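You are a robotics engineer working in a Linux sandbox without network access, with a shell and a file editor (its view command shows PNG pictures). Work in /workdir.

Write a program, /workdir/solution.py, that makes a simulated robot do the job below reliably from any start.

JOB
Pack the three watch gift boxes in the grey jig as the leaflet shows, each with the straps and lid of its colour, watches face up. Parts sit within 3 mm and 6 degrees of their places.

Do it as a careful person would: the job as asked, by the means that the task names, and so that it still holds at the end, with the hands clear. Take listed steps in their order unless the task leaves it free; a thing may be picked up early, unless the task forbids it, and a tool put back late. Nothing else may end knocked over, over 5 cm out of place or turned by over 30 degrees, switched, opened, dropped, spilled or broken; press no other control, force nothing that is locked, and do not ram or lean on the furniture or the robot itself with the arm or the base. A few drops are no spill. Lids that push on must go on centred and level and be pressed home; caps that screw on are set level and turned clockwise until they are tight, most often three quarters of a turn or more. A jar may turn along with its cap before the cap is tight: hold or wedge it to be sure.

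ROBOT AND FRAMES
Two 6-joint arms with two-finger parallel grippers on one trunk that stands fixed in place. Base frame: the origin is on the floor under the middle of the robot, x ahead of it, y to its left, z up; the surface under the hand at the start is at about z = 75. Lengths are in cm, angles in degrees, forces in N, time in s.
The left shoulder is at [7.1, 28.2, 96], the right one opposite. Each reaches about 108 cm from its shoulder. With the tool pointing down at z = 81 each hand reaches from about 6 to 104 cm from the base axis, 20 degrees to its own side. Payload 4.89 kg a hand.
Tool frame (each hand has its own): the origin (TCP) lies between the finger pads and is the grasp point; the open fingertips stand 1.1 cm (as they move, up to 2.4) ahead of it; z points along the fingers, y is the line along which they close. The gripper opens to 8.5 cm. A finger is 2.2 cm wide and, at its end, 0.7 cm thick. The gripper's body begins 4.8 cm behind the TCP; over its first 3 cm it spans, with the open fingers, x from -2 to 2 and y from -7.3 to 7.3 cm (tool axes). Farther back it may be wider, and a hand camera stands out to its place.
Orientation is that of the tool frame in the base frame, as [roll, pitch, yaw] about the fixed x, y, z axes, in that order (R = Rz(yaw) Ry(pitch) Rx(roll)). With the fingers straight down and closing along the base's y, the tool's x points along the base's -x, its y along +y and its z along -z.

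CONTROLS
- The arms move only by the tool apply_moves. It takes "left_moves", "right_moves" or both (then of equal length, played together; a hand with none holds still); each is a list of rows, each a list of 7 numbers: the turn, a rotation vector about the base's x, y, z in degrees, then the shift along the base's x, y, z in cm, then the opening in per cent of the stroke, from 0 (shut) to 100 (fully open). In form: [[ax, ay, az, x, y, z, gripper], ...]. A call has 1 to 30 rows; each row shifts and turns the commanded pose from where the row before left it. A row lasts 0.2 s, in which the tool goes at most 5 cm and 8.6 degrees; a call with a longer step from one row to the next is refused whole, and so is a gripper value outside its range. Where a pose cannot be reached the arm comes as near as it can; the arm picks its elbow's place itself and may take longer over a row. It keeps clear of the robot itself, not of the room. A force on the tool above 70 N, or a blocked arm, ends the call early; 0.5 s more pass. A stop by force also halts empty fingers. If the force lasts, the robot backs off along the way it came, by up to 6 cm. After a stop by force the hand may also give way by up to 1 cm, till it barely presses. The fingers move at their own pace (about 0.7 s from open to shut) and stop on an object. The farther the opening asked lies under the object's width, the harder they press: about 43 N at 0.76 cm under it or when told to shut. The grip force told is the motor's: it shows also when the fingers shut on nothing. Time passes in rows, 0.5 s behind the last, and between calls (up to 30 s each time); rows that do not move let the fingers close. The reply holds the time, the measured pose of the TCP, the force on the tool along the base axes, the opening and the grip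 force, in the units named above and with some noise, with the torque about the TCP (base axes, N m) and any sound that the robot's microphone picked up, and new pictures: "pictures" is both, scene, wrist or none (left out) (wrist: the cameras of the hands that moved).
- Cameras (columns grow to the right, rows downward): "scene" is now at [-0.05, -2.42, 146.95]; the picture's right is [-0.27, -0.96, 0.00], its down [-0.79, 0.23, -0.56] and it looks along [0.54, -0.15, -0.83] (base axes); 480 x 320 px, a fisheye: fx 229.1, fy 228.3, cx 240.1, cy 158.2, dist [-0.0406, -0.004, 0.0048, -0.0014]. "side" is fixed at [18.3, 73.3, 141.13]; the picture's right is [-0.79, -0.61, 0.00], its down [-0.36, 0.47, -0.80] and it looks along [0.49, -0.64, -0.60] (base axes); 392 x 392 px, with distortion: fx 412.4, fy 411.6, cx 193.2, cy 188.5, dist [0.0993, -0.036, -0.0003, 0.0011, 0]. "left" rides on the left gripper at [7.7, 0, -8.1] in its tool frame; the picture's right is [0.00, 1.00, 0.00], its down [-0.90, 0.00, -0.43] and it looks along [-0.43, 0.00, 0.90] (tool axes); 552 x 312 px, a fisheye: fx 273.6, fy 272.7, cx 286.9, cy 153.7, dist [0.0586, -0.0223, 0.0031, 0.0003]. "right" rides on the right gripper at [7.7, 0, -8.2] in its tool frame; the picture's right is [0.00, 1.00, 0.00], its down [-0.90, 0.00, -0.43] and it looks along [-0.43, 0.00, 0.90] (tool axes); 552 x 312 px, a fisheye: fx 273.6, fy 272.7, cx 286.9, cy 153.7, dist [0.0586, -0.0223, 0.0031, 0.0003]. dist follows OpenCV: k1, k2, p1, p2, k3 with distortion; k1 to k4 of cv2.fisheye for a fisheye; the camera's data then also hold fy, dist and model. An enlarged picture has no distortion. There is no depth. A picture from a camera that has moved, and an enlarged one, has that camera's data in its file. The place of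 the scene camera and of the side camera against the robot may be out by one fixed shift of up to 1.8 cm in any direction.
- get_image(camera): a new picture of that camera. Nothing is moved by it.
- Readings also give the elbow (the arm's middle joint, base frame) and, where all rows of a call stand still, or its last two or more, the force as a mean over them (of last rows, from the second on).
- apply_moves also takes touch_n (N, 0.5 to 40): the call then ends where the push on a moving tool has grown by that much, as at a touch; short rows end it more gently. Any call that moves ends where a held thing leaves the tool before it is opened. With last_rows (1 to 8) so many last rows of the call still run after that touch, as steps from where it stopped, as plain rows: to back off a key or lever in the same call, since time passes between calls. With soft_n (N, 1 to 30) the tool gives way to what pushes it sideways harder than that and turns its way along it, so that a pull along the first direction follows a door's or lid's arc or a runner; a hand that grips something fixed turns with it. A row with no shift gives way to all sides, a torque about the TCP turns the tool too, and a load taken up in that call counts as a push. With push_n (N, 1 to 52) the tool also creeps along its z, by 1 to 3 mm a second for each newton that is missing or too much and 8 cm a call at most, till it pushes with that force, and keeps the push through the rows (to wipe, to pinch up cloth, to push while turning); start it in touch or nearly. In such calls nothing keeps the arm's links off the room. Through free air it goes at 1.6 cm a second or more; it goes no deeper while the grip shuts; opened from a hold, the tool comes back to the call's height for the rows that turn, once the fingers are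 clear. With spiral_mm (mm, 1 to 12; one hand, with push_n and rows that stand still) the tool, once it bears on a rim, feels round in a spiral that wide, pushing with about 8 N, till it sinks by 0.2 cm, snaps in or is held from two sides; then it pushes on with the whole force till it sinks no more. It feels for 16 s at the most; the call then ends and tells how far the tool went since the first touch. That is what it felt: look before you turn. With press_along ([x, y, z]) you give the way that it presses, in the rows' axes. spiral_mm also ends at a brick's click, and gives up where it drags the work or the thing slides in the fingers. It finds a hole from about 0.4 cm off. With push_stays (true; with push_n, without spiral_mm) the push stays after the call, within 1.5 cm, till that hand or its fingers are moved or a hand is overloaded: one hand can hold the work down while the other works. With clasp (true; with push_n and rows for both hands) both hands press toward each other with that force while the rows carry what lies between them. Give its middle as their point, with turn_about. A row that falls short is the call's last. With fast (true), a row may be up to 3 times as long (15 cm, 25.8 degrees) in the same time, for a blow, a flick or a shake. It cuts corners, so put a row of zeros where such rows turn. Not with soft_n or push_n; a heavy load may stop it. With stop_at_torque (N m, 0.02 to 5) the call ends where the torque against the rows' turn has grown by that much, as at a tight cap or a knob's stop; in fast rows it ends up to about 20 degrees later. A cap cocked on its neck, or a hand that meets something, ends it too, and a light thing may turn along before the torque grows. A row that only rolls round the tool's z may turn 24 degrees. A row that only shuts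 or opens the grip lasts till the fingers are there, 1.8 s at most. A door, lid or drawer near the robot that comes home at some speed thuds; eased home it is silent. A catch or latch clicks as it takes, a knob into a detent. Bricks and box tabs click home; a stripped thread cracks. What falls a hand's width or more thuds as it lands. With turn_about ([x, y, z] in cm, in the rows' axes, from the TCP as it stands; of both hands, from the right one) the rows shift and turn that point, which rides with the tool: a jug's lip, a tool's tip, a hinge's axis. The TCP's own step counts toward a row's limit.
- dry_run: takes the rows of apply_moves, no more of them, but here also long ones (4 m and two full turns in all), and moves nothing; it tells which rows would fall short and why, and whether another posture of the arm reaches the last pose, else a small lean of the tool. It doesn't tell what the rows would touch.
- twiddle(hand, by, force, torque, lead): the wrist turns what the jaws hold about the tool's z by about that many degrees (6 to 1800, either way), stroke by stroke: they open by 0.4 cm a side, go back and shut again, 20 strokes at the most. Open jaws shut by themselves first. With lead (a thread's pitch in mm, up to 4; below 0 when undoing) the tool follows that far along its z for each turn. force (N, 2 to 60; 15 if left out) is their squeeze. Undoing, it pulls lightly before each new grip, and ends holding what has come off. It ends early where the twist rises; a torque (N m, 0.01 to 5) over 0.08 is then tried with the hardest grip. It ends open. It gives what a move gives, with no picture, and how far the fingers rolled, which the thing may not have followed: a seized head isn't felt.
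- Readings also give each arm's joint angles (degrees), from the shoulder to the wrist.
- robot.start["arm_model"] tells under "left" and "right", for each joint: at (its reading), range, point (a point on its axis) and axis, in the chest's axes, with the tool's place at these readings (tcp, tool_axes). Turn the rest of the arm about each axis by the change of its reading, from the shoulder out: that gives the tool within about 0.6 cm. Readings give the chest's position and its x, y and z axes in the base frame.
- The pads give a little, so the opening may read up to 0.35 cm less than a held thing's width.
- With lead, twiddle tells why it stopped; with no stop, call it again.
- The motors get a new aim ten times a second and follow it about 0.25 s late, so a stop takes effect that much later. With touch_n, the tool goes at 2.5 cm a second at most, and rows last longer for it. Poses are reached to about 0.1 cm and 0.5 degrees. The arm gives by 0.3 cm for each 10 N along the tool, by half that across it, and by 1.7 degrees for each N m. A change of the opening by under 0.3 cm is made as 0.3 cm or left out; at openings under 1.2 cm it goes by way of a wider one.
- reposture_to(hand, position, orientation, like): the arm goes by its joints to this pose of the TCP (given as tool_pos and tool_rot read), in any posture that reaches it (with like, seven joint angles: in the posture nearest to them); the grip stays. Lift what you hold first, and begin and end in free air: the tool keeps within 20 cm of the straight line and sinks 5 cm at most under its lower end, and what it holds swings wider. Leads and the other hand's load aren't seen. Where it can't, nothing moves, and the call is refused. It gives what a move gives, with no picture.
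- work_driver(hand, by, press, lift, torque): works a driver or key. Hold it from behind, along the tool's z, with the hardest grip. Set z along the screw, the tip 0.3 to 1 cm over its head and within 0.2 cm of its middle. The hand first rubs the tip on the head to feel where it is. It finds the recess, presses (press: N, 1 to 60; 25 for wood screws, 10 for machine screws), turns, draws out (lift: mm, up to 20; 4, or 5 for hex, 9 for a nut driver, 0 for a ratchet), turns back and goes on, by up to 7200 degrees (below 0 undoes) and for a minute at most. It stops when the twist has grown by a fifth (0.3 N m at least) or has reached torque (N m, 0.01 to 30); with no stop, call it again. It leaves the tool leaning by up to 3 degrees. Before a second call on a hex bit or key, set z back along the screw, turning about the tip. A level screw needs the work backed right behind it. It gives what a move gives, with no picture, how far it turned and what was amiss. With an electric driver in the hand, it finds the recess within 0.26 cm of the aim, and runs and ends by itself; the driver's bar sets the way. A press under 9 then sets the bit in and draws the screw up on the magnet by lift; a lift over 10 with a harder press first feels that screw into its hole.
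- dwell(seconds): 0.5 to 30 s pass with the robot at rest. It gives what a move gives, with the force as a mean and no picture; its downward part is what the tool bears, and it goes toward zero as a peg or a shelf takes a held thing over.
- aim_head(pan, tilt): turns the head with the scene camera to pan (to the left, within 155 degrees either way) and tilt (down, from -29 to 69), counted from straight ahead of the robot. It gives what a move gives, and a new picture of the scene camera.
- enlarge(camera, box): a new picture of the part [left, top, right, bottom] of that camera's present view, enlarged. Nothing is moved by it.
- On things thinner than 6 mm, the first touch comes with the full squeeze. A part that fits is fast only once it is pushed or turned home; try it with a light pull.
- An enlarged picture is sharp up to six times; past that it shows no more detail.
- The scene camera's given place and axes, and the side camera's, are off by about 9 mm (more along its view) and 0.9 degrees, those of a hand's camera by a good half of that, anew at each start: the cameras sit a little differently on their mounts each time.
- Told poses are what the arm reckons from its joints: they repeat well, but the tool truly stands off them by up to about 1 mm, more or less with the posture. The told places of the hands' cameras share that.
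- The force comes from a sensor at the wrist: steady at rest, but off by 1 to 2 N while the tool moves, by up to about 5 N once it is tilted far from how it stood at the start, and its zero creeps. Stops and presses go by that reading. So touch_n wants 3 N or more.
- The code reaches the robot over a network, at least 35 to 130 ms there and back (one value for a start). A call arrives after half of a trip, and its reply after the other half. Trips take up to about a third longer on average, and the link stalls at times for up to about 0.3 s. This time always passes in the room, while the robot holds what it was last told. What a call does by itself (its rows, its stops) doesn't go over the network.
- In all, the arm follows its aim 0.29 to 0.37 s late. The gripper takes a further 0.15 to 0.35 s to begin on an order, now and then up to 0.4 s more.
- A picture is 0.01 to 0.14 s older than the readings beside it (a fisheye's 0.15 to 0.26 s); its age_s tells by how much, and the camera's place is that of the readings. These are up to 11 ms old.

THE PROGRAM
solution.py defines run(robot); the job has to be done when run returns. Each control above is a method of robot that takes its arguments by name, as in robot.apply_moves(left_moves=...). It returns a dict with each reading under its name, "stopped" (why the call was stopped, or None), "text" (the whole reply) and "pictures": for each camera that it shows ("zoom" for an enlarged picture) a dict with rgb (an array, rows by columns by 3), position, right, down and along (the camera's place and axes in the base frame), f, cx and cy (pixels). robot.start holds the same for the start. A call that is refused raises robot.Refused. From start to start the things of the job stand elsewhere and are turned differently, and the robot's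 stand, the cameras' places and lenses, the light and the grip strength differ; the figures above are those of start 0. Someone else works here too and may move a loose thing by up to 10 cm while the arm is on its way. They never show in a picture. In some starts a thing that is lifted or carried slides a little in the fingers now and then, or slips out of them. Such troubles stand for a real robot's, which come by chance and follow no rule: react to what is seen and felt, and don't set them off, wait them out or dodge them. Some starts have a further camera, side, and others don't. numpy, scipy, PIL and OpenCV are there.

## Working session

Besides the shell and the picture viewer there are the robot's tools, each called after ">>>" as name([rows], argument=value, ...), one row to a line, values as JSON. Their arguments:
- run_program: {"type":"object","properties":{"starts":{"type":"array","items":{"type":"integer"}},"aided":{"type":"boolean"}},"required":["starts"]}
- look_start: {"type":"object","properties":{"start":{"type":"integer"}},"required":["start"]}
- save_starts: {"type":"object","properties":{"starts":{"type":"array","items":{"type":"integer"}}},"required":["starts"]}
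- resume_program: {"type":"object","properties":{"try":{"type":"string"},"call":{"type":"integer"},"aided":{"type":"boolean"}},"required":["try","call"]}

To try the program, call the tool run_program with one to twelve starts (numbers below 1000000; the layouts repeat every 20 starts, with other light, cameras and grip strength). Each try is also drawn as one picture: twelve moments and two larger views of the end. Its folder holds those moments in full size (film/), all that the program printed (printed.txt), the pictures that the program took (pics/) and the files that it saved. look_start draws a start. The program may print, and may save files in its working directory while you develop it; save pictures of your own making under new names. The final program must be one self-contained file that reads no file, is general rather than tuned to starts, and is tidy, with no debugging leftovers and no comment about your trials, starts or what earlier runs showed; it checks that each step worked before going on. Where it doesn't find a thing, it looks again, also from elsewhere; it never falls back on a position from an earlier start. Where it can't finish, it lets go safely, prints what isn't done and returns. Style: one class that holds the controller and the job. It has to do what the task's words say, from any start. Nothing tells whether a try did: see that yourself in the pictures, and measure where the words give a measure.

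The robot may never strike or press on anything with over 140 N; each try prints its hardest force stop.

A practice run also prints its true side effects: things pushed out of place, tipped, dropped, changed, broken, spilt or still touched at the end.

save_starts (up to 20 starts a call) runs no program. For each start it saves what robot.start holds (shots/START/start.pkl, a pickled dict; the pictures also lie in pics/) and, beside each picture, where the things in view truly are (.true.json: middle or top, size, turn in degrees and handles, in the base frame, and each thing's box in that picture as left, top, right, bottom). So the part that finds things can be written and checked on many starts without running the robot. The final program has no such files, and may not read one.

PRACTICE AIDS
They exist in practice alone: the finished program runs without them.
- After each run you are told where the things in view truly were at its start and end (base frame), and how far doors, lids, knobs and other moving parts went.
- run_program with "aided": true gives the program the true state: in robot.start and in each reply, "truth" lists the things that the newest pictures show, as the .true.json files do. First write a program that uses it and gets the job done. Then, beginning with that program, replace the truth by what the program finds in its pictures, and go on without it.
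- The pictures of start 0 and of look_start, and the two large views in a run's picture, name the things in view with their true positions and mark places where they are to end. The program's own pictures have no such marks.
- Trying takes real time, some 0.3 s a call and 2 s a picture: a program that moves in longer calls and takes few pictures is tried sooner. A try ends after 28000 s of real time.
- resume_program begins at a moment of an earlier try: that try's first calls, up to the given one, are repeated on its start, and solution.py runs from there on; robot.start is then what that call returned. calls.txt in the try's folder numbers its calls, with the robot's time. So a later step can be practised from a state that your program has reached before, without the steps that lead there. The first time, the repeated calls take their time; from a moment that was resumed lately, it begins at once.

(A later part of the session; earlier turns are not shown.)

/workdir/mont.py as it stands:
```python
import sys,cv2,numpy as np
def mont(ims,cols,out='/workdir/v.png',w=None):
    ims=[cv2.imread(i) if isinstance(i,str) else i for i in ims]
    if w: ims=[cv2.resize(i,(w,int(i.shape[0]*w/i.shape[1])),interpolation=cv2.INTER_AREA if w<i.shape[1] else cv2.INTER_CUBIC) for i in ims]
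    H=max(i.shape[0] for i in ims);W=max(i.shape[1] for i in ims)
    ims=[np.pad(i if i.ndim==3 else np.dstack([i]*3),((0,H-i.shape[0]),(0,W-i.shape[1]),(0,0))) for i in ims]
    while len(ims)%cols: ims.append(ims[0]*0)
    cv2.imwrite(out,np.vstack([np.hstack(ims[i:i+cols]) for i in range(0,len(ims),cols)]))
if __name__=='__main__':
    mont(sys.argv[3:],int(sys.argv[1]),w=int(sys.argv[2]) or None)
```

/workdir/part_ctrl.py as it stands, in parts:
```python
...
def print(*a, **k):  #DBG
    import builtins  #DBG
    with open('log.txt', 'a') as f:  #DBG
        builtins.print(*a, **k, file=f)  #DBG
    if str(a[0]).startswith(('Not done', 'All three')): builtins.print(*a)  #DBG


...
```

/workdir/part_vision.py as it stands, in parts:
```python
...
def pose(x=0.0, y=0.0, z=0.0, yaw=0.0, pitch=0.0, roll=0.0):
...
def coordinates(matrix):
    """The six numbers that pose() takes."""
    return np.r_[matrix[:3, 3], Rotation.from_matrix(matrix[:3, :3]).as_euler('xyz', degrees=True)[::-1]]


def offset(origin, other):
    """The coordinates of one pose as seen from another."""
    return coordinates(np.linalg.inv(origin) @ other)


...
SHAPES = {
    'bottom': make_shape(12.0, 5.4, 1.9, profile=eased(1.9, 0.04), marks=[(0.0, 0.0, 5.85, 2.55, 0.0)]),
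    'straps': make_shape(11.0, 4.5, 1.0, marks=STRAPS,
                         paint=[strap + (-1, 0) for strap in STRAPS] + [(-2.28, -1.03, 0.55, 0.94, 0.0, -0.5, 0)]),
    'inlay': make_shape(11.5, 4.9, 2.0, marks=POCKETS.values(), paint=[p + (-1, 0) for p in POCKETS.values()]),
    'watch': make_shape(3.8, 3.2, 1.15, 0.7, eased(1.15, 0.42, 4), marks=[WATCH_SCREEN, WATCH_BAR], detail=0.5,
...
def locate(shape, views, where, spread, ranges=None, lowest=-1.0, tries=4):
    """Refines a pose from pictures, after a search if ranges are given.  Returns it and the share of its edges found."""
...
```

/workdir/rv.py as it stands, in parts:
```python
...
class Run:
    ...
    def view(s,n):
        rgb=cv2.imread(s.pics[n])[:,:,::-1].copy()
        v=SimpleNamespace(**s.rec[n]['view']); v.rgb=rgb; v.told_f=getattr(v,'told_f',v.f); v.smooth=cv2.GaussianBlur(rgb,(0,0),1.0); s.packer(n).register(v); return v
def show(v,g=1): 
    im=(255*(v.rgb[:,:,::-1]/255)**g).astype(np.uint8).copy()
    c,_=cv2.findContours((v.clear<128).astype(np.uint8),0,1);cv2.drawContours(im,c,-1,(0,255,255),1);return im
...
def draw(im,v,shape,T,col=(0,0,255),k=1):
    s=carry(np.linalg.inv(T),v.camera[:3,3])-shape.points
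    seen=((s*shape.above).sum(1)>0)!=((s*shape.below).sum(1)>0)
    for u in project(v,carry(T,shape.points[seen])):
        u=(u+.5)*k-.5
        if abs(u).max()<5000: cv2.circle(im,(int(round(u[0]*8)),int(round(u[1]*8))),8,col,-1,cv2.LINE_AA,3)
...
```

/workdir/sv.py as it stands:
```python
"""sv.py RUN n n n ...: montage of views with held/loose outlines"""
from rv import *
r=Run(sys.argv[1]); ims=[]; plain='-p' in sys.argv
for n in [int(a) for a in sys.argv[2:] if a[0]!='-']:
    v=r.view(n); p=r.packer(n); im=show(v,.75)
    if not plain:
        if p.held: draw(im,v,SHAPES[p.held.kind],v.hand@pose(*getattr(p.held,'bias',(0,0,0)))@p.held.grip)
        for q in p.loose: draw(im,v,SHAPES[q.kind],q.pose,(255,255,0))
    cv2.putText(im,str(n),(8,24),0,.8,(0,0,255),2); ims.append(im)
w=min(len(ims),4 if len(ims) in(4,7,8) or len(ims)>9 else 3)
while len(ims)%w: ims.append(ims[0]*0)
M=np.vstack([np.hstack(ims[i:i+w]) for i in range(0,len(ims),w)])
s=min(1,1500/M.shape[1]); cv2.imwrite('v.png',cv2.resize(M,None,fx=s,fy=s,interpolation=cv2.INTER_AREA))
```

>>> run_program(starts=[206,207,208,211,212,213])

```text
start 206: the program ran to its end; ended at 764 s after 457 calls; force stops 0; side effects: none; picture: runs/020_start206/film.png
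truly, at the start (base frame, cm): black box bottom middle [58.5, 33.0, 75.9], turned -17.0 degrees; black strap pack middle [49.4, -45.7, 75.5], turned 120.0 degrees; brown box inlay middle [71.8, -22.3, 76.0], turned -116.0 degrees; finished smartwatch middle [82.1, -5.6, 75.6], turned 85.0 degrees; round white charger middle [44.9, 41.9, 75.5], turned -94.0 degrees; black box lid middle [79.3, 41.5, 76.2], turned -122.0 degrees; pink box bottom middle [53.5, 50.2, 75.9], turned 13.0 degrees; pink strap pack middle [49.2, -15.0, 75.5], turned 92.0 degrees; brown box inlay middle [79.6, -37.4, 76.0], turned 75.0 degrees; finished smartwatch middle [53.5, -8.3, 75.6], turned 160.0 degrees; round white charger middle [42.9, 16.2, 75.5], turned 118.0 degrees; pink box lid middle [77.5, 20.5, 76.2], turned -93.0 degrees; blue box bottom middle [51.6, 17.4, 75.9], turned 166.0 degrees; blue strap pack middle [51.3, -33.9, 75.5], turned -135.0 degrees; brown box inlay middle [65.9, -41.1, 76.0], turned 137.0 degrees; finished smartwatch middle [57.4, -24.8, 75.6], turned -178.0 degrees
truly, at the end (base frame, cm): black box bottom middle [67.5, 9.5, 76.5], turned -90.0 degrees; black strap pack middle [67.4, 9.5, 76.3], turned -90.0 degrees; brown box inlay middle [67.5, -9.5, 77.8], turned -90.0 degrees; finished smartwatch middle [69.8, -9.5, 78.9], turned -90.0 degrees; round white charger middle [64.6, 0.0, 78.9], turned -94.0 degrees; black box lid middle [67.5, 9.6, 78.7], turned -90.0 degrees; pink box bottom middle [67.6, 0.0, 76.5], turned 90.0 degrees; pink strap pack middle [67.5, 0.0, 76.3], turned -90.0 degrees; brown box inlay middle [67.6, 0.1, 77.8], turned -90.0 degrees; finished smartwatch middle [70.0, 0.0, 78.9], turned -90.0 degrees; round white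 charger middle [64.5, 9.5, 78.9], turned 118.0 degrees; pink box lid middle [67.6, 0.1, 78.7], turned -90.0 degrees; blue box bottom middle [67.5, -9.6, 76.5], turned 90.0 degrees; blue strap pack middle [67.5, -9.5, 76.3], turned -90.0 degrees; brown box inlay middle [67.5, 9.6, 77.8], turned -90.0 degrees; finished smartwatch middle [70.0, 9.6, 78.9], turned -90.0 degrees
All three boxes are packed.

start 207: the program ran to its end; ended at 745 s after 474 calls; force stops 0; side effects: none; picture: runs/020_start207/film.png
truly, at the start (base frame, cm): black box bottom middle [57.3, 21.9, 75.9], turned 171.0 degrees; black strap pack middle [44.8, -45.4, 75.5], turned 60.0 degrees; brown box inlay middle [63.1, -33.6, 76.0], turned -16.0 degrees; finished smartwatch middle [53.3, 10.7, 75.6], turned -7.0 degrees; round white charger middle [39.7, 21.0, 75.5], turned 125.0 degrees; black box lid middle [62.4, 37.5, 76.2], turned 91.0 degrees; pink box bottom middle [43.0, 33.6, 75.9], turned -131.0 degrees; pink strap pack middle [37.8, -33.4, 75.5], turned -132.0 degrees; brown box inlay middle [67.1, -60.8, 76.0], turned -123.0 degrees; finished smartwatch middle [39.8, -7.3, 75.6], turned 117.0 degrees; round white charger middle [44.3, -12.9, 75.5], turned -92.0 degrees; pink box lid middle [69.3, 10.8, 76.2], turned 15.0 degrees; blue box bottom middle [40.4, 8.5, 75.9], turned -119.0 degrees; blue strap pack middle [49.1, -61.4, 75.5], turned -98.0 degrees; brown box inlay middle [61.1, -45.5, 76.0], turned 90.0 degrees; finished smartwatch middle [70.2, -3.1, 75.6], turned 3.0 degrees
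truly, at the end (base frame, cm): black box bottom middle [57.5, -0.5, 76.5], turned 90.0 degrees; black strap pack middle [57.4, -0.5, 76.3], turned -90.0 degrees; brown box inlay middle [57.5, -0.5, 77.8], turned -89.0 degrees; finished smartwatch middle [59.9, -19.5, 78.9], turned -90.0 degrees; round white charger middle [54.5, -0.5, 78.9], turned 126.0 degrees; black box lid middle [57.4, -0.5, 78.7], turned 91.0 degrees; pink box bottom middle [57.6, -10.0, 76.5], turned -90.0 degrees; pink strap pack middle [57.6, -9.9, 76.3], turned -90.0 degrees; brown box inlay middle [57.6, -19.5, 77.8], turned -90.0 degrees; finished smartwatch middle [59.8, -0.5, 78.9], turned -89.0 degrees; round white charger middle [54.7, -10.0, 78.9], turned -92.0 degrees; pink box lid middle [57.6, -10.0, 78.7], turned 90.0 degrees; blue box bottom middle [57.6, -19.6, 76.5], turned -90.0 degrees; blue strap pack middle [57.6, -19.5, 76.3], turned -88.0 degrees; brown box inlay middle [57.6, -10.0, 77.8], turned -90.0 degrees; finished smartwatch middle [60.1, -10.0, 78.9], turned -90.0 degrees
All three boxes are packed.

start 208: the program ran to its end; ended at 655 s after 373 calls; force stops 2, the hardest at 81 N; side effects: none; picture: runs/020_start208/film.png
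truly, at the start (base frame, cm): black box bottom middle [76.5, 38.2, 75.9], turned -104.0 degrees; black strap pack middle [58.8, -48.5, 75.5], turned 177.0 degrees; brown box inlay middle [77.7, -30.7, 76.0], turned 8.0 degrees; finished smartwatch middle [49.5, 11.2, 75.6], turned 99.0 degrees; round white charger middle [56.3, -24.4, 75.5], turned -76.0 degrees; black box lid middle [59.8, 36.7, 76.2], turned 96.0 degrees; pink box bottom middle [47.4, 28.6, 75.9], turned 1.0 degrees; pink strap pack middle [63.5, -31.9, 75.5], turned -78.0 degrees; brown box inlay middle [68.8, -43.0, 76.0], turned -93.0 degrees; finished smartwatch middle [78.9, -13.0, 75.6], turned 100.0 degrees; round white charger middle [59.4, 12.7, 75.5], turned 71.0 degrees; pink box lid middle [74.8, 11.8, 76.2], turned -114.0 degrees; blue box bottom middle [49.7, -5.9, 75.9], turned 27.0 degrees; blue strap pack middle [49.0, -39.5, 75.5], turned -90.0 degrees; brown box inlay middle [77.9, -54.6, 76.0], turned 147.0 degrees; finished smartwatch middle [78.5, -19.5, 75.6], turned 19.0 degrees
truly, at the end (base frame, cm): black box bottom middle [67.5, -0.5, 76.5], turned -90.0 degrees; black strap pack middle [67.5, -0.5, 76.3], turned -90.0 degrees; brown box inlay middle [67.6, -10.0, 77.7], turned -90.0 degrees; finished smartwatch middle [70.1, -19.5, 78.9], turned -90.0 degrees; round white charger middle [56.2, -24.5, 75.5], turned -79.0 degrees; black box lid middle [59.8, 36.7, 76.2], turned 96.0 degrees; pink box bottom middle [67.6, -10.0, 76.5], turned 90.0 degrees; pink strap pack middle [67.6, -10.0, 76.3], turned -91.0 degrees; brown box inlay middle [67.6, -19.4, 77.8], turned -90.0 degrees; finished smartwatch middle [70.0, -10.0, 78.8], turned -90.0 degrees; round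 white charger middle [59.4, 12.7, 75.5], turned 71.0 degrees; pink box lid middle [74.8, 11.8, 76.2], turned -114.0 degrees; blue box bottom middle [67.6, -19.4, 76.5], turned 90.0 degrees; blue strap pack middle [67.7, -19.4, 76.3], turned -90.0 degrees; brown box inlay middle [67.6, -0.5, 77.8], turned -90.0 degrees; finished smartwatch middle [70.0, -0.5, 78.9], turned -90.0 degrees
Not done: the charger of the black box could not be packed

start 211: the program ran to its end; ended at 762 s after 526 calls; force stops 0; side effects: none; picture: runs/020_start211/film.png
truly, at the start (base frame, cm): black box bottom middle [55.7, 31.3, 75.9], turned -81.0 degrees; black strap pack middle [60.0, -47.3, 75.5], turned 172.0 degrees; brown box inlay middle [81.5, -22.0, 76.0], turned -92.0 degrees; finished smartwatch middle [55.0, -0.5, 75.6], turned -128.0 degrees; round white charger middle [54.6, 9.0, 75.5], turned 108.0 degrees; black box lid middle [88.4, 35.9, 76.2], turned 38.0 degrees; pink box bottom middle [56.8, 48.3, 75.9], turned 172.0 degrees; pink strap pack middle [59.7, -23.3, 75.5], turned -107.0 degrees; brown box inlay middle [75.7, -31.0, 76.0], turned -103.0 degrees; finished smartwatch middle [85.3, 4.1, 75.6], turned -10.0 degrees; round white charger middle [54.0, 21.3, 75.5], turned -122.0 degrees; pink box lid middle [73.3, 50.4, 76.2], turned -62.0 degrees; blue box bottom middle [62.3, 18.6, 75.9], turned 164.0 degrees; blue strap pack middle [58.8, -31.7, 75.5], turned 96.0 degrees; brown box inlay middle [82.1, -44.4, 76.0], turned -42.0 degrees; finished smartwatch middle [57.9, -15.0, 75.6], turned -104.0 degrees
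truly, at the end (base frame, cm): black box bottom middle [72.6, 9.5, 76.5], turned -90.0 degrees; black strap pack middle [72.4, 0.3, 76.3], turned -90.0 degrees; brown box inlay middle [81.5, -22.0, 76.0], turned -92.0 degrees; finished smartwatch middle [55.0, -0.5, 75.6], turned -128.0 degrees; round white charger middle [54.6, 9.0, 75.5], turned 108.0 degrees; black box lid middle [88.4, 35.9, 76.2], turned 38.0 degrees; pink box bottom middle [72.5, 0.1, 76.5], turned 90.0 degrees; pink strap pack middle [59.7, -23.3, 75.5], turned -107.0 degrees; brown box inlay middle [75.7, -31.0, 76.0], turned -103.0 degrees; finished smartwatch middle [85.3, 4.1, 75.6], turned -10.0 degrees; round white charger middle [54.0, 21.3, 75.5], turned -122.0 degrees; pink box lid middle [73.3, 50.4, 76.2], turned -62.0 degrees; blue box bottom middle [72.5, -9.5, 76.5], turned 90.0 degrees; blue strap pack middle [58.8, -31.7, 75.5], turned 96.0 degrees; brown box inlay middle [82.1, -44.4, 76.0], turned -42.0 degrees; finished smartwatch middle [57.9, -15.0, 75.6], turned -104.0 degrees
Not done: the straps of the black box could not be packed

start 212: the program ran to its end; ended at 689 s after 451 calls; force stops 0; side effects: none; picture: runs/020_start212/film.png
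truly, at the start (base frame, cm): black box bottom middle [51.7, 25.7, 75.9], turned -90.0 degrees; black strap pack middle [44.0, -48.4, 75.5], turned 120.0 degrees; brown box inlay middle [73.1, -2.6, 76.0], turned -175.0 degrees; finished smartwatch middle [48.0, 7.9, 75.6], turned -133.0 degrees; round white charger middle [40.6, 6.5, 75.5], turned -108.0 degrees; black box lid middle [60.7, 39.3, 76.2], turned -175.0 degrees; pink box bottom middle [46.8, 37.8, 75.9], turned 71.0 degrees; pink strap pack middle [46.3, -32.5, 75.5], turned 8.0 degrees; brown box inlay middle [71.6, -37.1, 76.0], turned -88.0 degrees; finished smartwatch middle [44.4, -3.8, 75.6], turned 18.0 degrees; round white charger middle [73.3, -14.8, 75.5], turned -51.0 degrees; pink box lid middle [68.3, 17.4, 76.2], turned -100.0 degrees; blue box bottom middle [47.3, 15.4, 75.9], turned -90.0 degrees; blue strap pack middle [57.6, -36.3, 75.5], turned 117.0 degrees; brown box inlay middle [60.1, -48.9, 76.0], turned -111.0 degrees; finished smartwatch middle [51.1, -19.1, 75.6], turned -17.0 degrees
truly, at the end (base frame, cm): black box bottom middle [62.5, 4.5, 76.5], turned -90.0 degrees; black strap pack middle [62.5, 4.5, 76.3], turned -90.0 degrees; brown box inlay middle [62.4, -5.0, 77.8], turned -90.0 degrees; finished smartwatch middle [64.8, 4.5, 78.9], turned -90.0 degrees; round white charger middle [59.5, -5.0, 78.9], turned -108.0 degrees; black box lid middle [62.4, 4.5, 78.7], turned -90.0 degrees; pink box bottom middle [62.4, -5.0, 76.5], turned 90.0 degrees; pink strap pack middle [62.6, -4.9, 76.3], turned -90.0 degrees; brown box inlay middle [62.6, -14.4, 77.8], turned -90.0 degrees; finished smartwatch middle [64.8, -5.0, 78.9], turned -90.0 degrees; round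 white charger middle [59.5, 4.5, 78.9], turned -52.0 degrees; pink box lid middle [62.5, -5.0, 78.7], turned -90.0 degrees; blue box bottom middle [62.5, -14.4, 76.5], turned -90.0 degrees; blue strap pack middle [62.5, -14.4, 76.3], turned -90.0 degrees; brown box inlay middle [62.5, 4.5, 77.8], turned -90.0 degrees; finished smartwatch middle [64.9, -14.4, 78.9], turned -90.0 degrees
All three boxes are packed.

start 213: the program ran to its end; ended at 686 s after 440 calls; force stops 0; side effects: none; picture: runs/020_start213/film.png
truly, at the start (base frame, cm): black box bottom middle [54.6, 30.4, 75.9], turned -83.0 degrees; black strap pack middle [51.1, -49.2, 75.5], turned -43.0 degrees; brown box inlay middle [72.5, -24.4, 76.0], turned -106.0 degrees; finished smartwatch middle [53.7, -7.5, 75.6], turned -4.0 degrees; round white charger middle [59.8, 38.6, 75.5], turned -120.0 degrees; black box lid middle [52.9, 49.1, 76.2], turned -132.0 degrees; pink box bottom middle [75.3, 47.2, 75.9], turned -113.0 degrees; pink strap pack middle [53.4, -19.1, 75.5], turned -61.0 degrees; brown box inlay middle [81.5, -37.2, 76.0], turned 146.0 degrees; finished smartwatch middle [53.5, 7.0, 75.6], turned 81.0 degrees; round white charger middle [45.7, -31.7, 75.5], turned 111.0 degrees; pink box lid middle [86.7, 23.3, 76.2], turned -99.0 degrees; blue box bottom middle [52.1, 17.0, 75.9], turned -35.0 degrees; blue strap pack middle [56.3, -31.5, 75.5], turned 162.0 degrees; brown box inlay middle [71.5, -44.9, 76.0], turned -7.0 degrees; finished smartwatch middle [79.0, 2.0, 75.6], turned -66.0 degrees
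truly, at the end (base frame, cm): black box bottom middle [67.6, 9.4, 76.5], turned -90.0 degrees; black strap pack middle [67.5, 9.4, 76.3], turned -90.0 degrees; brown box inlay middle [67.6, 0.1, 77.8], turned -90.0 degrees; finished smartwatch middle [70.0, -9.4, 78.9], turned -90.0 degrees; round white charger middle [64.6, 0.0, 78.9], turned -121.0 degrees; black box lid middle [67.5, 9.4, 78.7], turned -90.0 degrees; pink box bottom middle [67.5, 0.0, 76.5], turned -90.0 degrees; pink strap pack middle [67.6, 0.1, 76.3], turned -90.0 degrees; brown box inlay middle [67.6, -9.5, 77.8], turned -90.0 degrees; finished smartwatch middle [70.0, 0.1, 78.9], turned -91.0 degrees; round white charger middle [64.6, -9.5, 78.9], turned 111.0 degrees; pink box lid middle [67.6, 0.0, 78.7], turned -90.0 degrees; blue box bottom middle [67.6, -9.5, 76.5], turned -90.0 degrees; blue strap pack middle [67.5, -9.5, 76.3], turned -89.0 degrees; brown box inlay middle [67.5, 9.4, 77.8], turned -90.0 degrees; finished smartwatch middle [69.9, 9.5, 78.9], turned -90.0 degrees
All three boxes are packed.
```

```bash
cd /workdir && python3 stats.py 020 -s | cut -c1-190 | grep -v AGAIN | awk '/refused/{r++; if(r>8) next} /^==/{r=0} {print}' | head -120
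```

```text
== 020_start206 All three boxes are packed. lid blue 729
   bottom black 121: v28 held [-. .01 -.03] .65 SLID [.16 -. -.03 -.2 .64 -.05] .76 9.6
   bottom black 121: v29 held [.02 -.01 .18] .58 SLID [-.18 .01 .06 .21 -.09 -.2] .68 10.3
   bottom pink 172: v35 held [-.02 . -.05] .55 SLID [-.11 -.06 -.17 .16 .73 -.11] .77 10.1
   bottom blue 200: v40 held [.03 .01 -.07] .66 SLID [-.05 .08 .2 -.17 .58 .] .77 10.2
   bottom blue 200: v41 held [-.02 -.01 -.51] .48 SLID [.02 . .02 -.02 -1.21 -.06] .76 10.8
   bottom blue 200: try 2 down [.02 -.03 .34 -.09 -.33 -.05] short .1 True [-.8, -.1, 
   bottom blue 200: v42 held [-.01 -.01 -.4] .55 SLID [.01 -. .02 -.03 -.91 -.07] .76 10.4
   bottom blue 200: try 3 down [-.05 .01 .34 -.12 -.04 .08] short .14 True [-.4, -.6, 
   bottom blue 200: v43 held [-.01 -.01 -.33] .58 SLID [.01 -. .01 -.01 -.83 -.06] .75 10.4
   bottom blue 200: try 4 down [-.01 .05 .5 -.14 -.07 .13] short .17 True [-.3, .0, .7
   bottom blue 200: try 5 down [-.06 .02 .34 .08 .23 .12] short .19 True [-.2, -.1, 1.
   bottom blue 200: v45 held [-.02 -.01 -.68] .51 SLID [.01 -.01 .01 -.17 -1.27 -.21] .76 9.9
   bottom blue 200: try 6 down [-.03 .02 .29 -.1 -.25 .02] short .24 False [.0, -.7, .
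   inlay black 357: v74 held [. . .07] .64 SLID [.11 -. -.12 -.32 -.71 .05] .74 13.3
   inlay pink 389: v79 held [.01 . -.14] .61 SLID [-.1 .03 -.14 . .82 -.06] .74 13.1
   inlay blue 426: v88 held [.01 -.01 .18] .65 SLID [.11 -.04 -.13 .07 -.86 -.02] .76 13.1
   lid black 649: v150 part not there
   lid black 649: v157 held [.04 -.02 .19] .74 SLID [.41 . .02 .07 1.18 .13] .93 12.8
   lid black 649: try 2 down [.05 . -.04 .04 -.08 .27] short 0 True [.1, -.9, 1.3] 1
   lid pink 700: v164 held [. . .06] .6 SLID [-.16 -. -. .12 -.46 .07] .91 12.4
== 020_start207 All three boxes are packed. lid blue 707
   bottom black 114: v28 held [.03 -.01 -.27] .64 SLID [.03 -.01 -.04 -.24 -.55 -.11] .78 7.7
   bottom pink 163: v34 held [-. . -.03] .67 SLID [-.04 .01 -.04 -.01 .44 .04] .77 8.5
   bottom blue 189: v40 held [. .02 -.14] .63 SLID [.05 -. .09 -.26 -.81 .22] .76 8.2
   bottom blue 189: v41 held [.01 .02 -.29] .62 SLID [-.11 .06 -.17 .15 2.13 .03] .79 8.2
   bottom blue 189: try 2 down [.04 -.08 -.08 .08 -.12 .15] short 0 True [.5, .0, .4] 
   straps pink 258: STOP stopped in row 15 (right hand): the held thing left the tool; the commanded pose is now the measured one [59.72, -9.96, 81.9] 4.2 .1 272.7
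   straps pink 258: v54 v55 v56 stray ([58.7, -11.2, 77.4, -2.1, -.3, .3], .72, .92, False) [59.6 -10.]
   inlay black 331: v76 held [.01 -.01 -.16] .64 SLID [.08 -.02 -.11 .11 -.8 -.12] .79 11.8
   inlay pink 357: v83 held [.01 -. -.] .64 SLID [.06 -. -.01 . -.76 -.] .79 10.6
   watch black 415: STOP stopped in row 7 (right hand): the held thing left the tool; the commanded pose is now the measured one [41.7, -6.66, 83.28] 2.88 .1 427.2
   watch black 415: v95 v96 v97 stray ([40.0, -7.3, 75.0, -152.1, 1.4, 1.8], .8, .99, True) [41.7 -6.7]
   lid blue 683: STOP stopped in row 11 (left hand): the held thing left the tool; the commanded pose is now the measured one [65.54, 7.64, 84.41] 5.12 .0 696.9
   lid blue 683: v175 v176 v177 stray ([67.5, 15.8, 75.0, -120.1, .2, .0], .96, .93, True) [65.6 7.7]
== 020_start208 Not done: the charger of the black box could not be packed charger black 634
   bottom pink 165: v34 held [-.05 -.02 -.11] .63 SLID [-.08 -.01 -.07 -. .51 .1] .77 6.7
   bottom blue 191: v41 held [-. -. -.24] .44 SLID [-.08 . .03 .15 1.84 .03] .82 7.4
   bottom blue 191: nudge: tipped .36
   bottom blue 191: try 2 down [.02 .03 .03 -.05 .06 -.03] short 0 True [-.2, .7, .4] 
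   straps black 225: v48 held [-. -. -.01] .78 SLID [.03 . -.06 -.12 -.75 -.06] .89 7.9
   straps blue 279: STOP stopped in row 4 (right hand): the held thing left the tool; the commanded pose is now the measured one [67.69, -19.45, 79.98] 4.05 .0 296.9
   inlay black 302: v70 held [. .01 -.14] .63 SLID [.07 -. -.06 .01 -.81 -.07] .81 7.6
   inlay pink 331: v77 held [.01 -.01 .05] .65 SLID [.07 . -.05 -.08 -.74 .02] .81 8.1
   inlay blue 358: v84 held [.01 -.01 .24] .74 SLID [.07 -. -.06 .11 -.6 .03] .85 7.6
   charger black 486: STOP stopped in row 6 (right hand): the held thing left the tool; the commanded pose is now the measured one [57.36, -21.25, 84.02] 2.31 .0 508.4
   charger black 486: v119 v120 v121 stray ([58.0, -13.6, 75.1, 82.7, 28.9, 75.8], .67, .67, False) [57.3 -21.3]
   charger black 518: v122 part not there
   charger black 518: v123 v124 v125 stray ([57.9, -20.6, 75.7, -92.1, -11.7, -78.8], .67, .67, False) [58. -13.6]
   charger black 532: v126 part not there
   charger black 532: v127 v128 v129 stray ([58.1, -15.0, 75.1, -10.1, 78.8, -10.0], .68, .68, False) [57.9 -20.6]
   charger black 551: v130 part not there
   charger black 551: v131 v132 v133 stray ([58.0, -13.8, 75.3, -4.4, 79.0, -4.1], .66, .66, False) [58.1 -15.]
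   charger black 568: v134 part not there
   charger black 568: v135 v136 v137 stray ([57.9, -11.6, 75.6, -115.1, -65.5, -62.7], .67, .67, False) [58. -13.8]
   charger black 582: v138 part not there
   charger black 582: v139 v140 v141 stray ([57.9, -2.2, 75.6, 79.6, 42.9, 74.8], .68, .68, False) [57.9 -11.6]
   charger black 600: SHORT right [66.6 -4.13 80.63] [66.66, -4.07, 81.31] t_joint angles: [13.5, 75.4, .0, 20.9, 42.2, 67.3, -19.4]
   charger black 610: SHORT right [66.56 -4.17 80.61] [66.71, -4.15, 81.29] t_joint angles: [13.3, 76.6, .0, 18.8, 40.4, 67.1, -20.0]
   charger black 612: v142 part not there
   charger black 612: SHORT right [59.23 -2.15 95.99] [58.95, -2.19, 94.11] force: .1
   charger black 612: v143 v144 v145 stray ([57.9, -3.8, 75.8, 99.5, -40.1, 75.2], .67, .67, False) [57.9 -2.2]
   charger black 623: SHORT right [66.62 -6.31 80.46] [66.78, -6.35, 81.87] oint angles: [11.2, 72.6, .0, 26.3, 43.4, 66.3, -29.4]
   charger black 632: STOP stopped in row 5 (right hand): the force on the tool passed its limit at 81 N (the readings are from after the stop); the commanded pose is now t
   charger black 634: STOP stopped in row 22 (right hand): the force on the tool passed its limit at 75 N (the readings are from after the stop); the commanded pose is now 
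   charger black 634: Not done: the charger of the black box could not be packed
== 020_start211 Not done: the straps of the black box could not be packed straps black 728
   bottom black 114: v28 held [-.05 -.01 -.07] .61 SLID [-.3 . .12 -.07 -.65 -.01] .72 9.1
   bottom black 114: v29 held [-.01 .02 -.34] .55 SLID [.1 . -. .07 -2.32 .2] .74 9.0
   bottom black 114: try 2 down [.01 -.01 .09 .01 -.28 .18] short 0 True [-.1, .7, .8] 
   bottom blue 194: v41 held [-. . .03] .64 SLID [-.35 .06 .21 -.07 .85 -.04] .75 10.0
   bottom blue 194: v42 held [-.01 -.01 -.24] .63 SLID [.01 . .01 .01 -.63 -.08] .75 9.3
   bottom blue 194: try 2 down [-.03 .03 .38 -.1 .03 .08] short .01 True [-.9, 1.0, 1.
   bottom blue 194: v43 held [-. -.01 -.28] .61 SLID [.01 -.01 .01 -.03 -.72 -.14] .75 9.4
   bottom blue 194: try 3 down [.01 . .42 -.13 -.09 -.05] short .04 True [-5.0, 2.0, 2
   bottom blue 194: v44 held [-.01 -.01 -.34] .59 SLID [.02 -. .02 -.02 -.94 .] .75 9.4
   bottom blue 194: try 4 down [-.08 . .39 -.06 -.23 .25] short .07 True [-1.3, 3.2, 1
   bottom blue 194: v45 held [-.01 -.01 -.29] .63 SLID [.01 . . -.07 -.55 .01] .74 9.1
   bottom blue 194: try 5 down [-.08 .03 .41 -.22 -.08 .06] short .09 True [-.8, .4, .
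   bottom blue 194: v46 held [-. -.01 -.31] .62 SLID [.01 -. .01 -.01 -.84 -.05] .75 9.8
   bottom blue 194: try 6 down [-.08 .03 .28 -.24 -.02 -.09] short .12 False [.8, .2, 
   bottom blue 194: try 7 down [-.05 -.01 .51 -.07 .19 .1] short .11 True [-.3, .1, .0
   bottom blue 194: try 8 down [. .03 .17 .15 .19 .29] short .08 False [.5, .9, 2.5] 9
   bottom blue 194: v49 held [.03 -. .39] .65 SLID [-.01 .01 .06 .25 .68 -.22] .77 9.9
   straps black 266: STOP stopped in row 19 (right hand): the held thing left the tool; the commanded pose is now the measured one [74.31, 7.34, 81.92] 3.94 .1 287.1
   straps black 266: v54 v55 v56 stray ([72.6, .9, 76.8, -2.7, 1.0, 23.7], .9, .92, False) [74.3 7.3]
   straps black 302: v58 refused [-.07 .1 1.4 -.14 .22 -.25]
   straps black 302: v60 refused [.05 -.05 1.27 .02 -.14 -.04]
   straps black 302: v62 refused [-.08 -.06 .93 -.28 .06 -.18]
   straps black 302: v64 refused [-.07 .02 1.03 -.23 .1 -.07]
   straps black 335: v67 refused [.05 -.1 .74 .25 -.08 .19]
   straps black 335: v69 refused [.01 -.14 .36 -.08 -.12 .1]
   straps black 335: v73 v74 v75 stray ([72.4, .3, 75.8, -.0, .0, .3], .81, .92, False) [75.8 9.7]
   straps black 381: refused [-.11 -. -.03 . .17 .24]
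   straps black 381: refused [.04 -.06 .06 .02 -.2 -.22]
   straps black 728: Not done: the straps of the black box could not be packed
== 020_start212 All three boxes are packed. lid blue 654
   bottom black 115: v29 held [-.01 -.01 .02] .61 SLID [.08 -.06 -.14 -.03 -.05 -.04] .79 9.8
   bottom pink 162: v34 held [-. -. .] .57 SLID [-.28 .07 -.21 -.01 .51 .27] .71 9.7
   bottom pink 162: v35 held [.07 . -.53] .49 SLID [.02 . .01 .12 -1.51 -.12] .78 9.5
   bottom blue 187: v41 held [-.01 .01 -.32] .46 SLID [.08 -. .04 . -1.84 -.07] .79 9.8
   bottom blue 187: nudge: tipped .47
   bottom blue 187: try 2 down [.03 .04 .09 .17 .16 .42] short 0 True [-1.1, .0, -.3] 
   straps black 219: v48 held [. -. .08] .76 SLID [.05 . -.08 -.03 -.89 .13] .87 10.8
   straps pink 252: STOP stopped in row 4 (right hand): the held thing left the tool; the commanded pose is now the measured one [48.9, -28.72, 81.86] 4.03 .1 265.6
   straps pink 252: v55 v56 v57 stray ([46.7, -32.0, 75.0, 95.6, -.2, .2], .93, .94, True) [48.9 -28.8]
   straps blue 308: v68 held [. -. .04] .78 SLID [.05 . -.08 -.07 -.87 .13] .89 11.5
   inlay pink 362: v82 held [-. -.01 -.06] .65 SLID [.04 -.01 -.05 .16 -.67 .33] .78 10.7
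   inlay blue 388: v91 held [-.01 .02 -.4] .58 SLID [.11 -. -.04 .15 -2.76 .15] .72 10.6
   inlay blue 388: try 2 down [.03 -.01 .16 .03 .14 .15] short 0 True [-.3, -.1, .9] 
   inlay blue 388: v93 held [.05 -.01 -.23] .57 SLID [-.03 -. -. -.01 1.51 .03] .8 10.5
   watch black 422: v98 held [-.03 .03 -.41] .52 SLID [.04 -. -.24 .05 -1.1 -.12] .79 19.5
   lid black 583: v158 held [-. . -.03] .79 SLID [-.01 . -.08 -.03 -.05 .03] .96 11.0
   lid pink 618: try 2 down [-. .01 . -.17 .1 -.1] short 0 True [-1.4, .0, -.2] 10.
== 020_start213 All three boxes are packed. lid blue 652
   bottom pink 164: v35 held [. -.01 -.12] .52 SLID [-.09 . .02 .03 1.58 -.07] .82 10.3
   straps black 214: v48 held [-.04 . -.02] .82 SLID [-.2 . .09 -. -.77 .12] .93 10.1
   straps pink 246: v51 moved [-.38 .23 . 1.12] .13
   straps pink 246: v52 part not there
   straps blue 280: v66 held [-.04 . .] .82 SLID [-.2 . .09 .01 -.67 .06] .92 11.4
```

```bash
cd /workdir && export OMP_NUM_THREADS=1
sed -n '/^bottom blue 194/,/try/p' runs/020_start211/log.txt | head -8 | cut -c1-200
cat > t5.py <<'E'
from rv import *
r=Run('020_start211'); ims=[]
for n in (40,41):
    v=r.view(n); h=r.rec[41]['held']; T=v.hand@pose(*h.bias)@h.grip
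    im=cv2.resize(show(v,.7),None,fx=1.7,fy=1.7,interpolation=cv2.INTER_CUBIC); draw(im,v,SHAPES['bottom'],T,(0,0,255),1.7); ims.append(im)
cv2.imwrite('v.png',np.hstack(ims))
E
python3 t5.py
```

```text
(no output)
```

View /workdir/v.png

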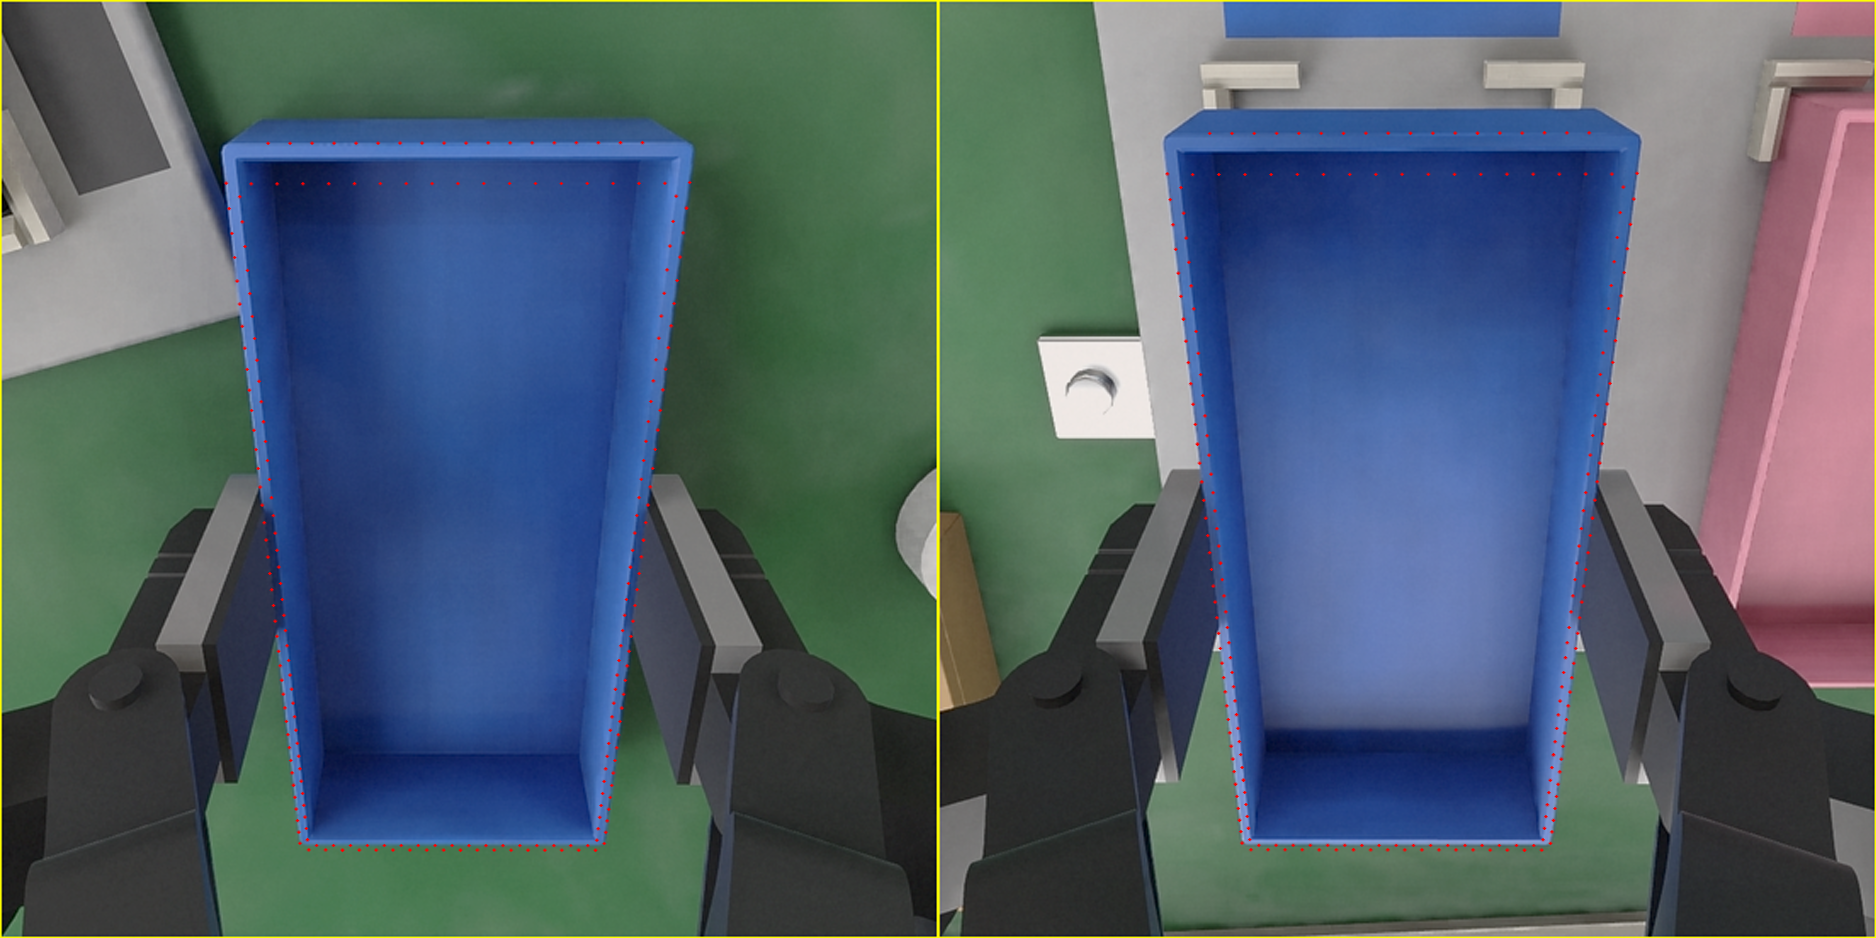

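```bash
cd /workdir && export OMP_NUM_THREADS=1 && grep -A4 '^bottom blue' runs/020_start211/log.txt | cut -c1-200; cat > t5.py <<'E'
from rv import *
r=Run('020_start211'); sh=SHAPES['bottom']
h=r.rec[41]['held']; T0=r.view(40).hand@h.grip
for n in (38,39,40):
    v=r.view(n); print(n,[(coordinates(q.pose)) for q in r.rec[n]['loose'] if q.kind=='bottom'], coordinates(T0))
    for dx in (-.5,-.4,-.3,-.2,-.1,0,.1):
        w,s=locate(sh,[v],T0@pose(dx),(.15,.2,.08,3,0,0)); print('  ',dx,offset(T0,w)[:4],round(s,2))
E
python3 t5.py
```

```text
bottom blue 193.6
   [v38]   seen left [62.32 18.54 75.01 74.27] 0.87 0.7 grasp (0, 0, 0) 6.5 0.0
   [v39]   [v40]   grip 5.3 9.3 [ 0.22 -0.05 -2.83 -0.03 -0.1  -0.1 ] 0.71 bias -0.13
   [v41]   held [-0.    0.    0.03] 0.64 SLID [-0.35  0.06  0.21 -0.07  0.85 -0.04] 0.75 10.0
   down [-0.04  0.03  0.38 -0.01 -0.25 -0.04] short 0.01 True [-0.1, 0.7, -0.1] 9.1
38 [array([62.36, 18.53, 74.99, 74.23,  0.  ,  0.  ])] [62.43 18.75 75.01 74.21 -0.11  0.01]
   -0.5 [-0.56  0.05  0.02  0.05] 0.67
   -0.4 [-0.38  0.05  0.01  0.04] 0.72
   -0.3 [-0.24  0.05  0.    0.06] 0.85
   -0.2 [-0.24  0.05  0.    0.06] 0.85
   -0.1 [-0.05  0.05 -0.02  0.05] 0.69
   0 [-0.05  0.05 -0.02  0.05] 0.69
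   0.1 [0.12 0.05 0.02 0.05] 0.66
39 [array([62.32, 18.54, 75.01, 74.27,  0.  ,  0.  ])] [62.43 18.75 75.01 74.21 -0.11  0.01]
   -0.5 [-0.39  0.02  0.02  0.06] 0.73
   -0.4 [-0.39  0.02  0.02  0.06] 0.73
   -0.3 [-0.24  0.02  0.    0.05] 0.86
   -0.2 [-0.24  0.02  0.    0.05] 0.86
   -0.1 [-0.13  0.02  0.02  0.06] 0.69
   0 [0.02 0.02 0.02 0.06] 0.66
   0.1 [0.02 0.02 0.02 0.06] 0.66
40 [array([62.32, 18.54, 75.01, 74.27,  0.  ,  0.  ])] [62.43 18.75 75.01 74.21 -0.11  0.01]
   -0.5 [-0.49  0.   -0.12  0.06] 0.55
   -0.4 [-0.36  0.   -0.12  0.05] 0.62
   -0.3 [-0.2   0.   -0.12  0.06] 0.77
   -0.2 [-0.2   0.   -0.12  0.06] 0.76
   -0.1 [-0.05  0.   -0.12  0.05] 0.72
   0 [ 0.11  0.   -0.13  0.06] 0.71
   0.1 [ 0.11  0.   -0.13  0.06] 0.71
```

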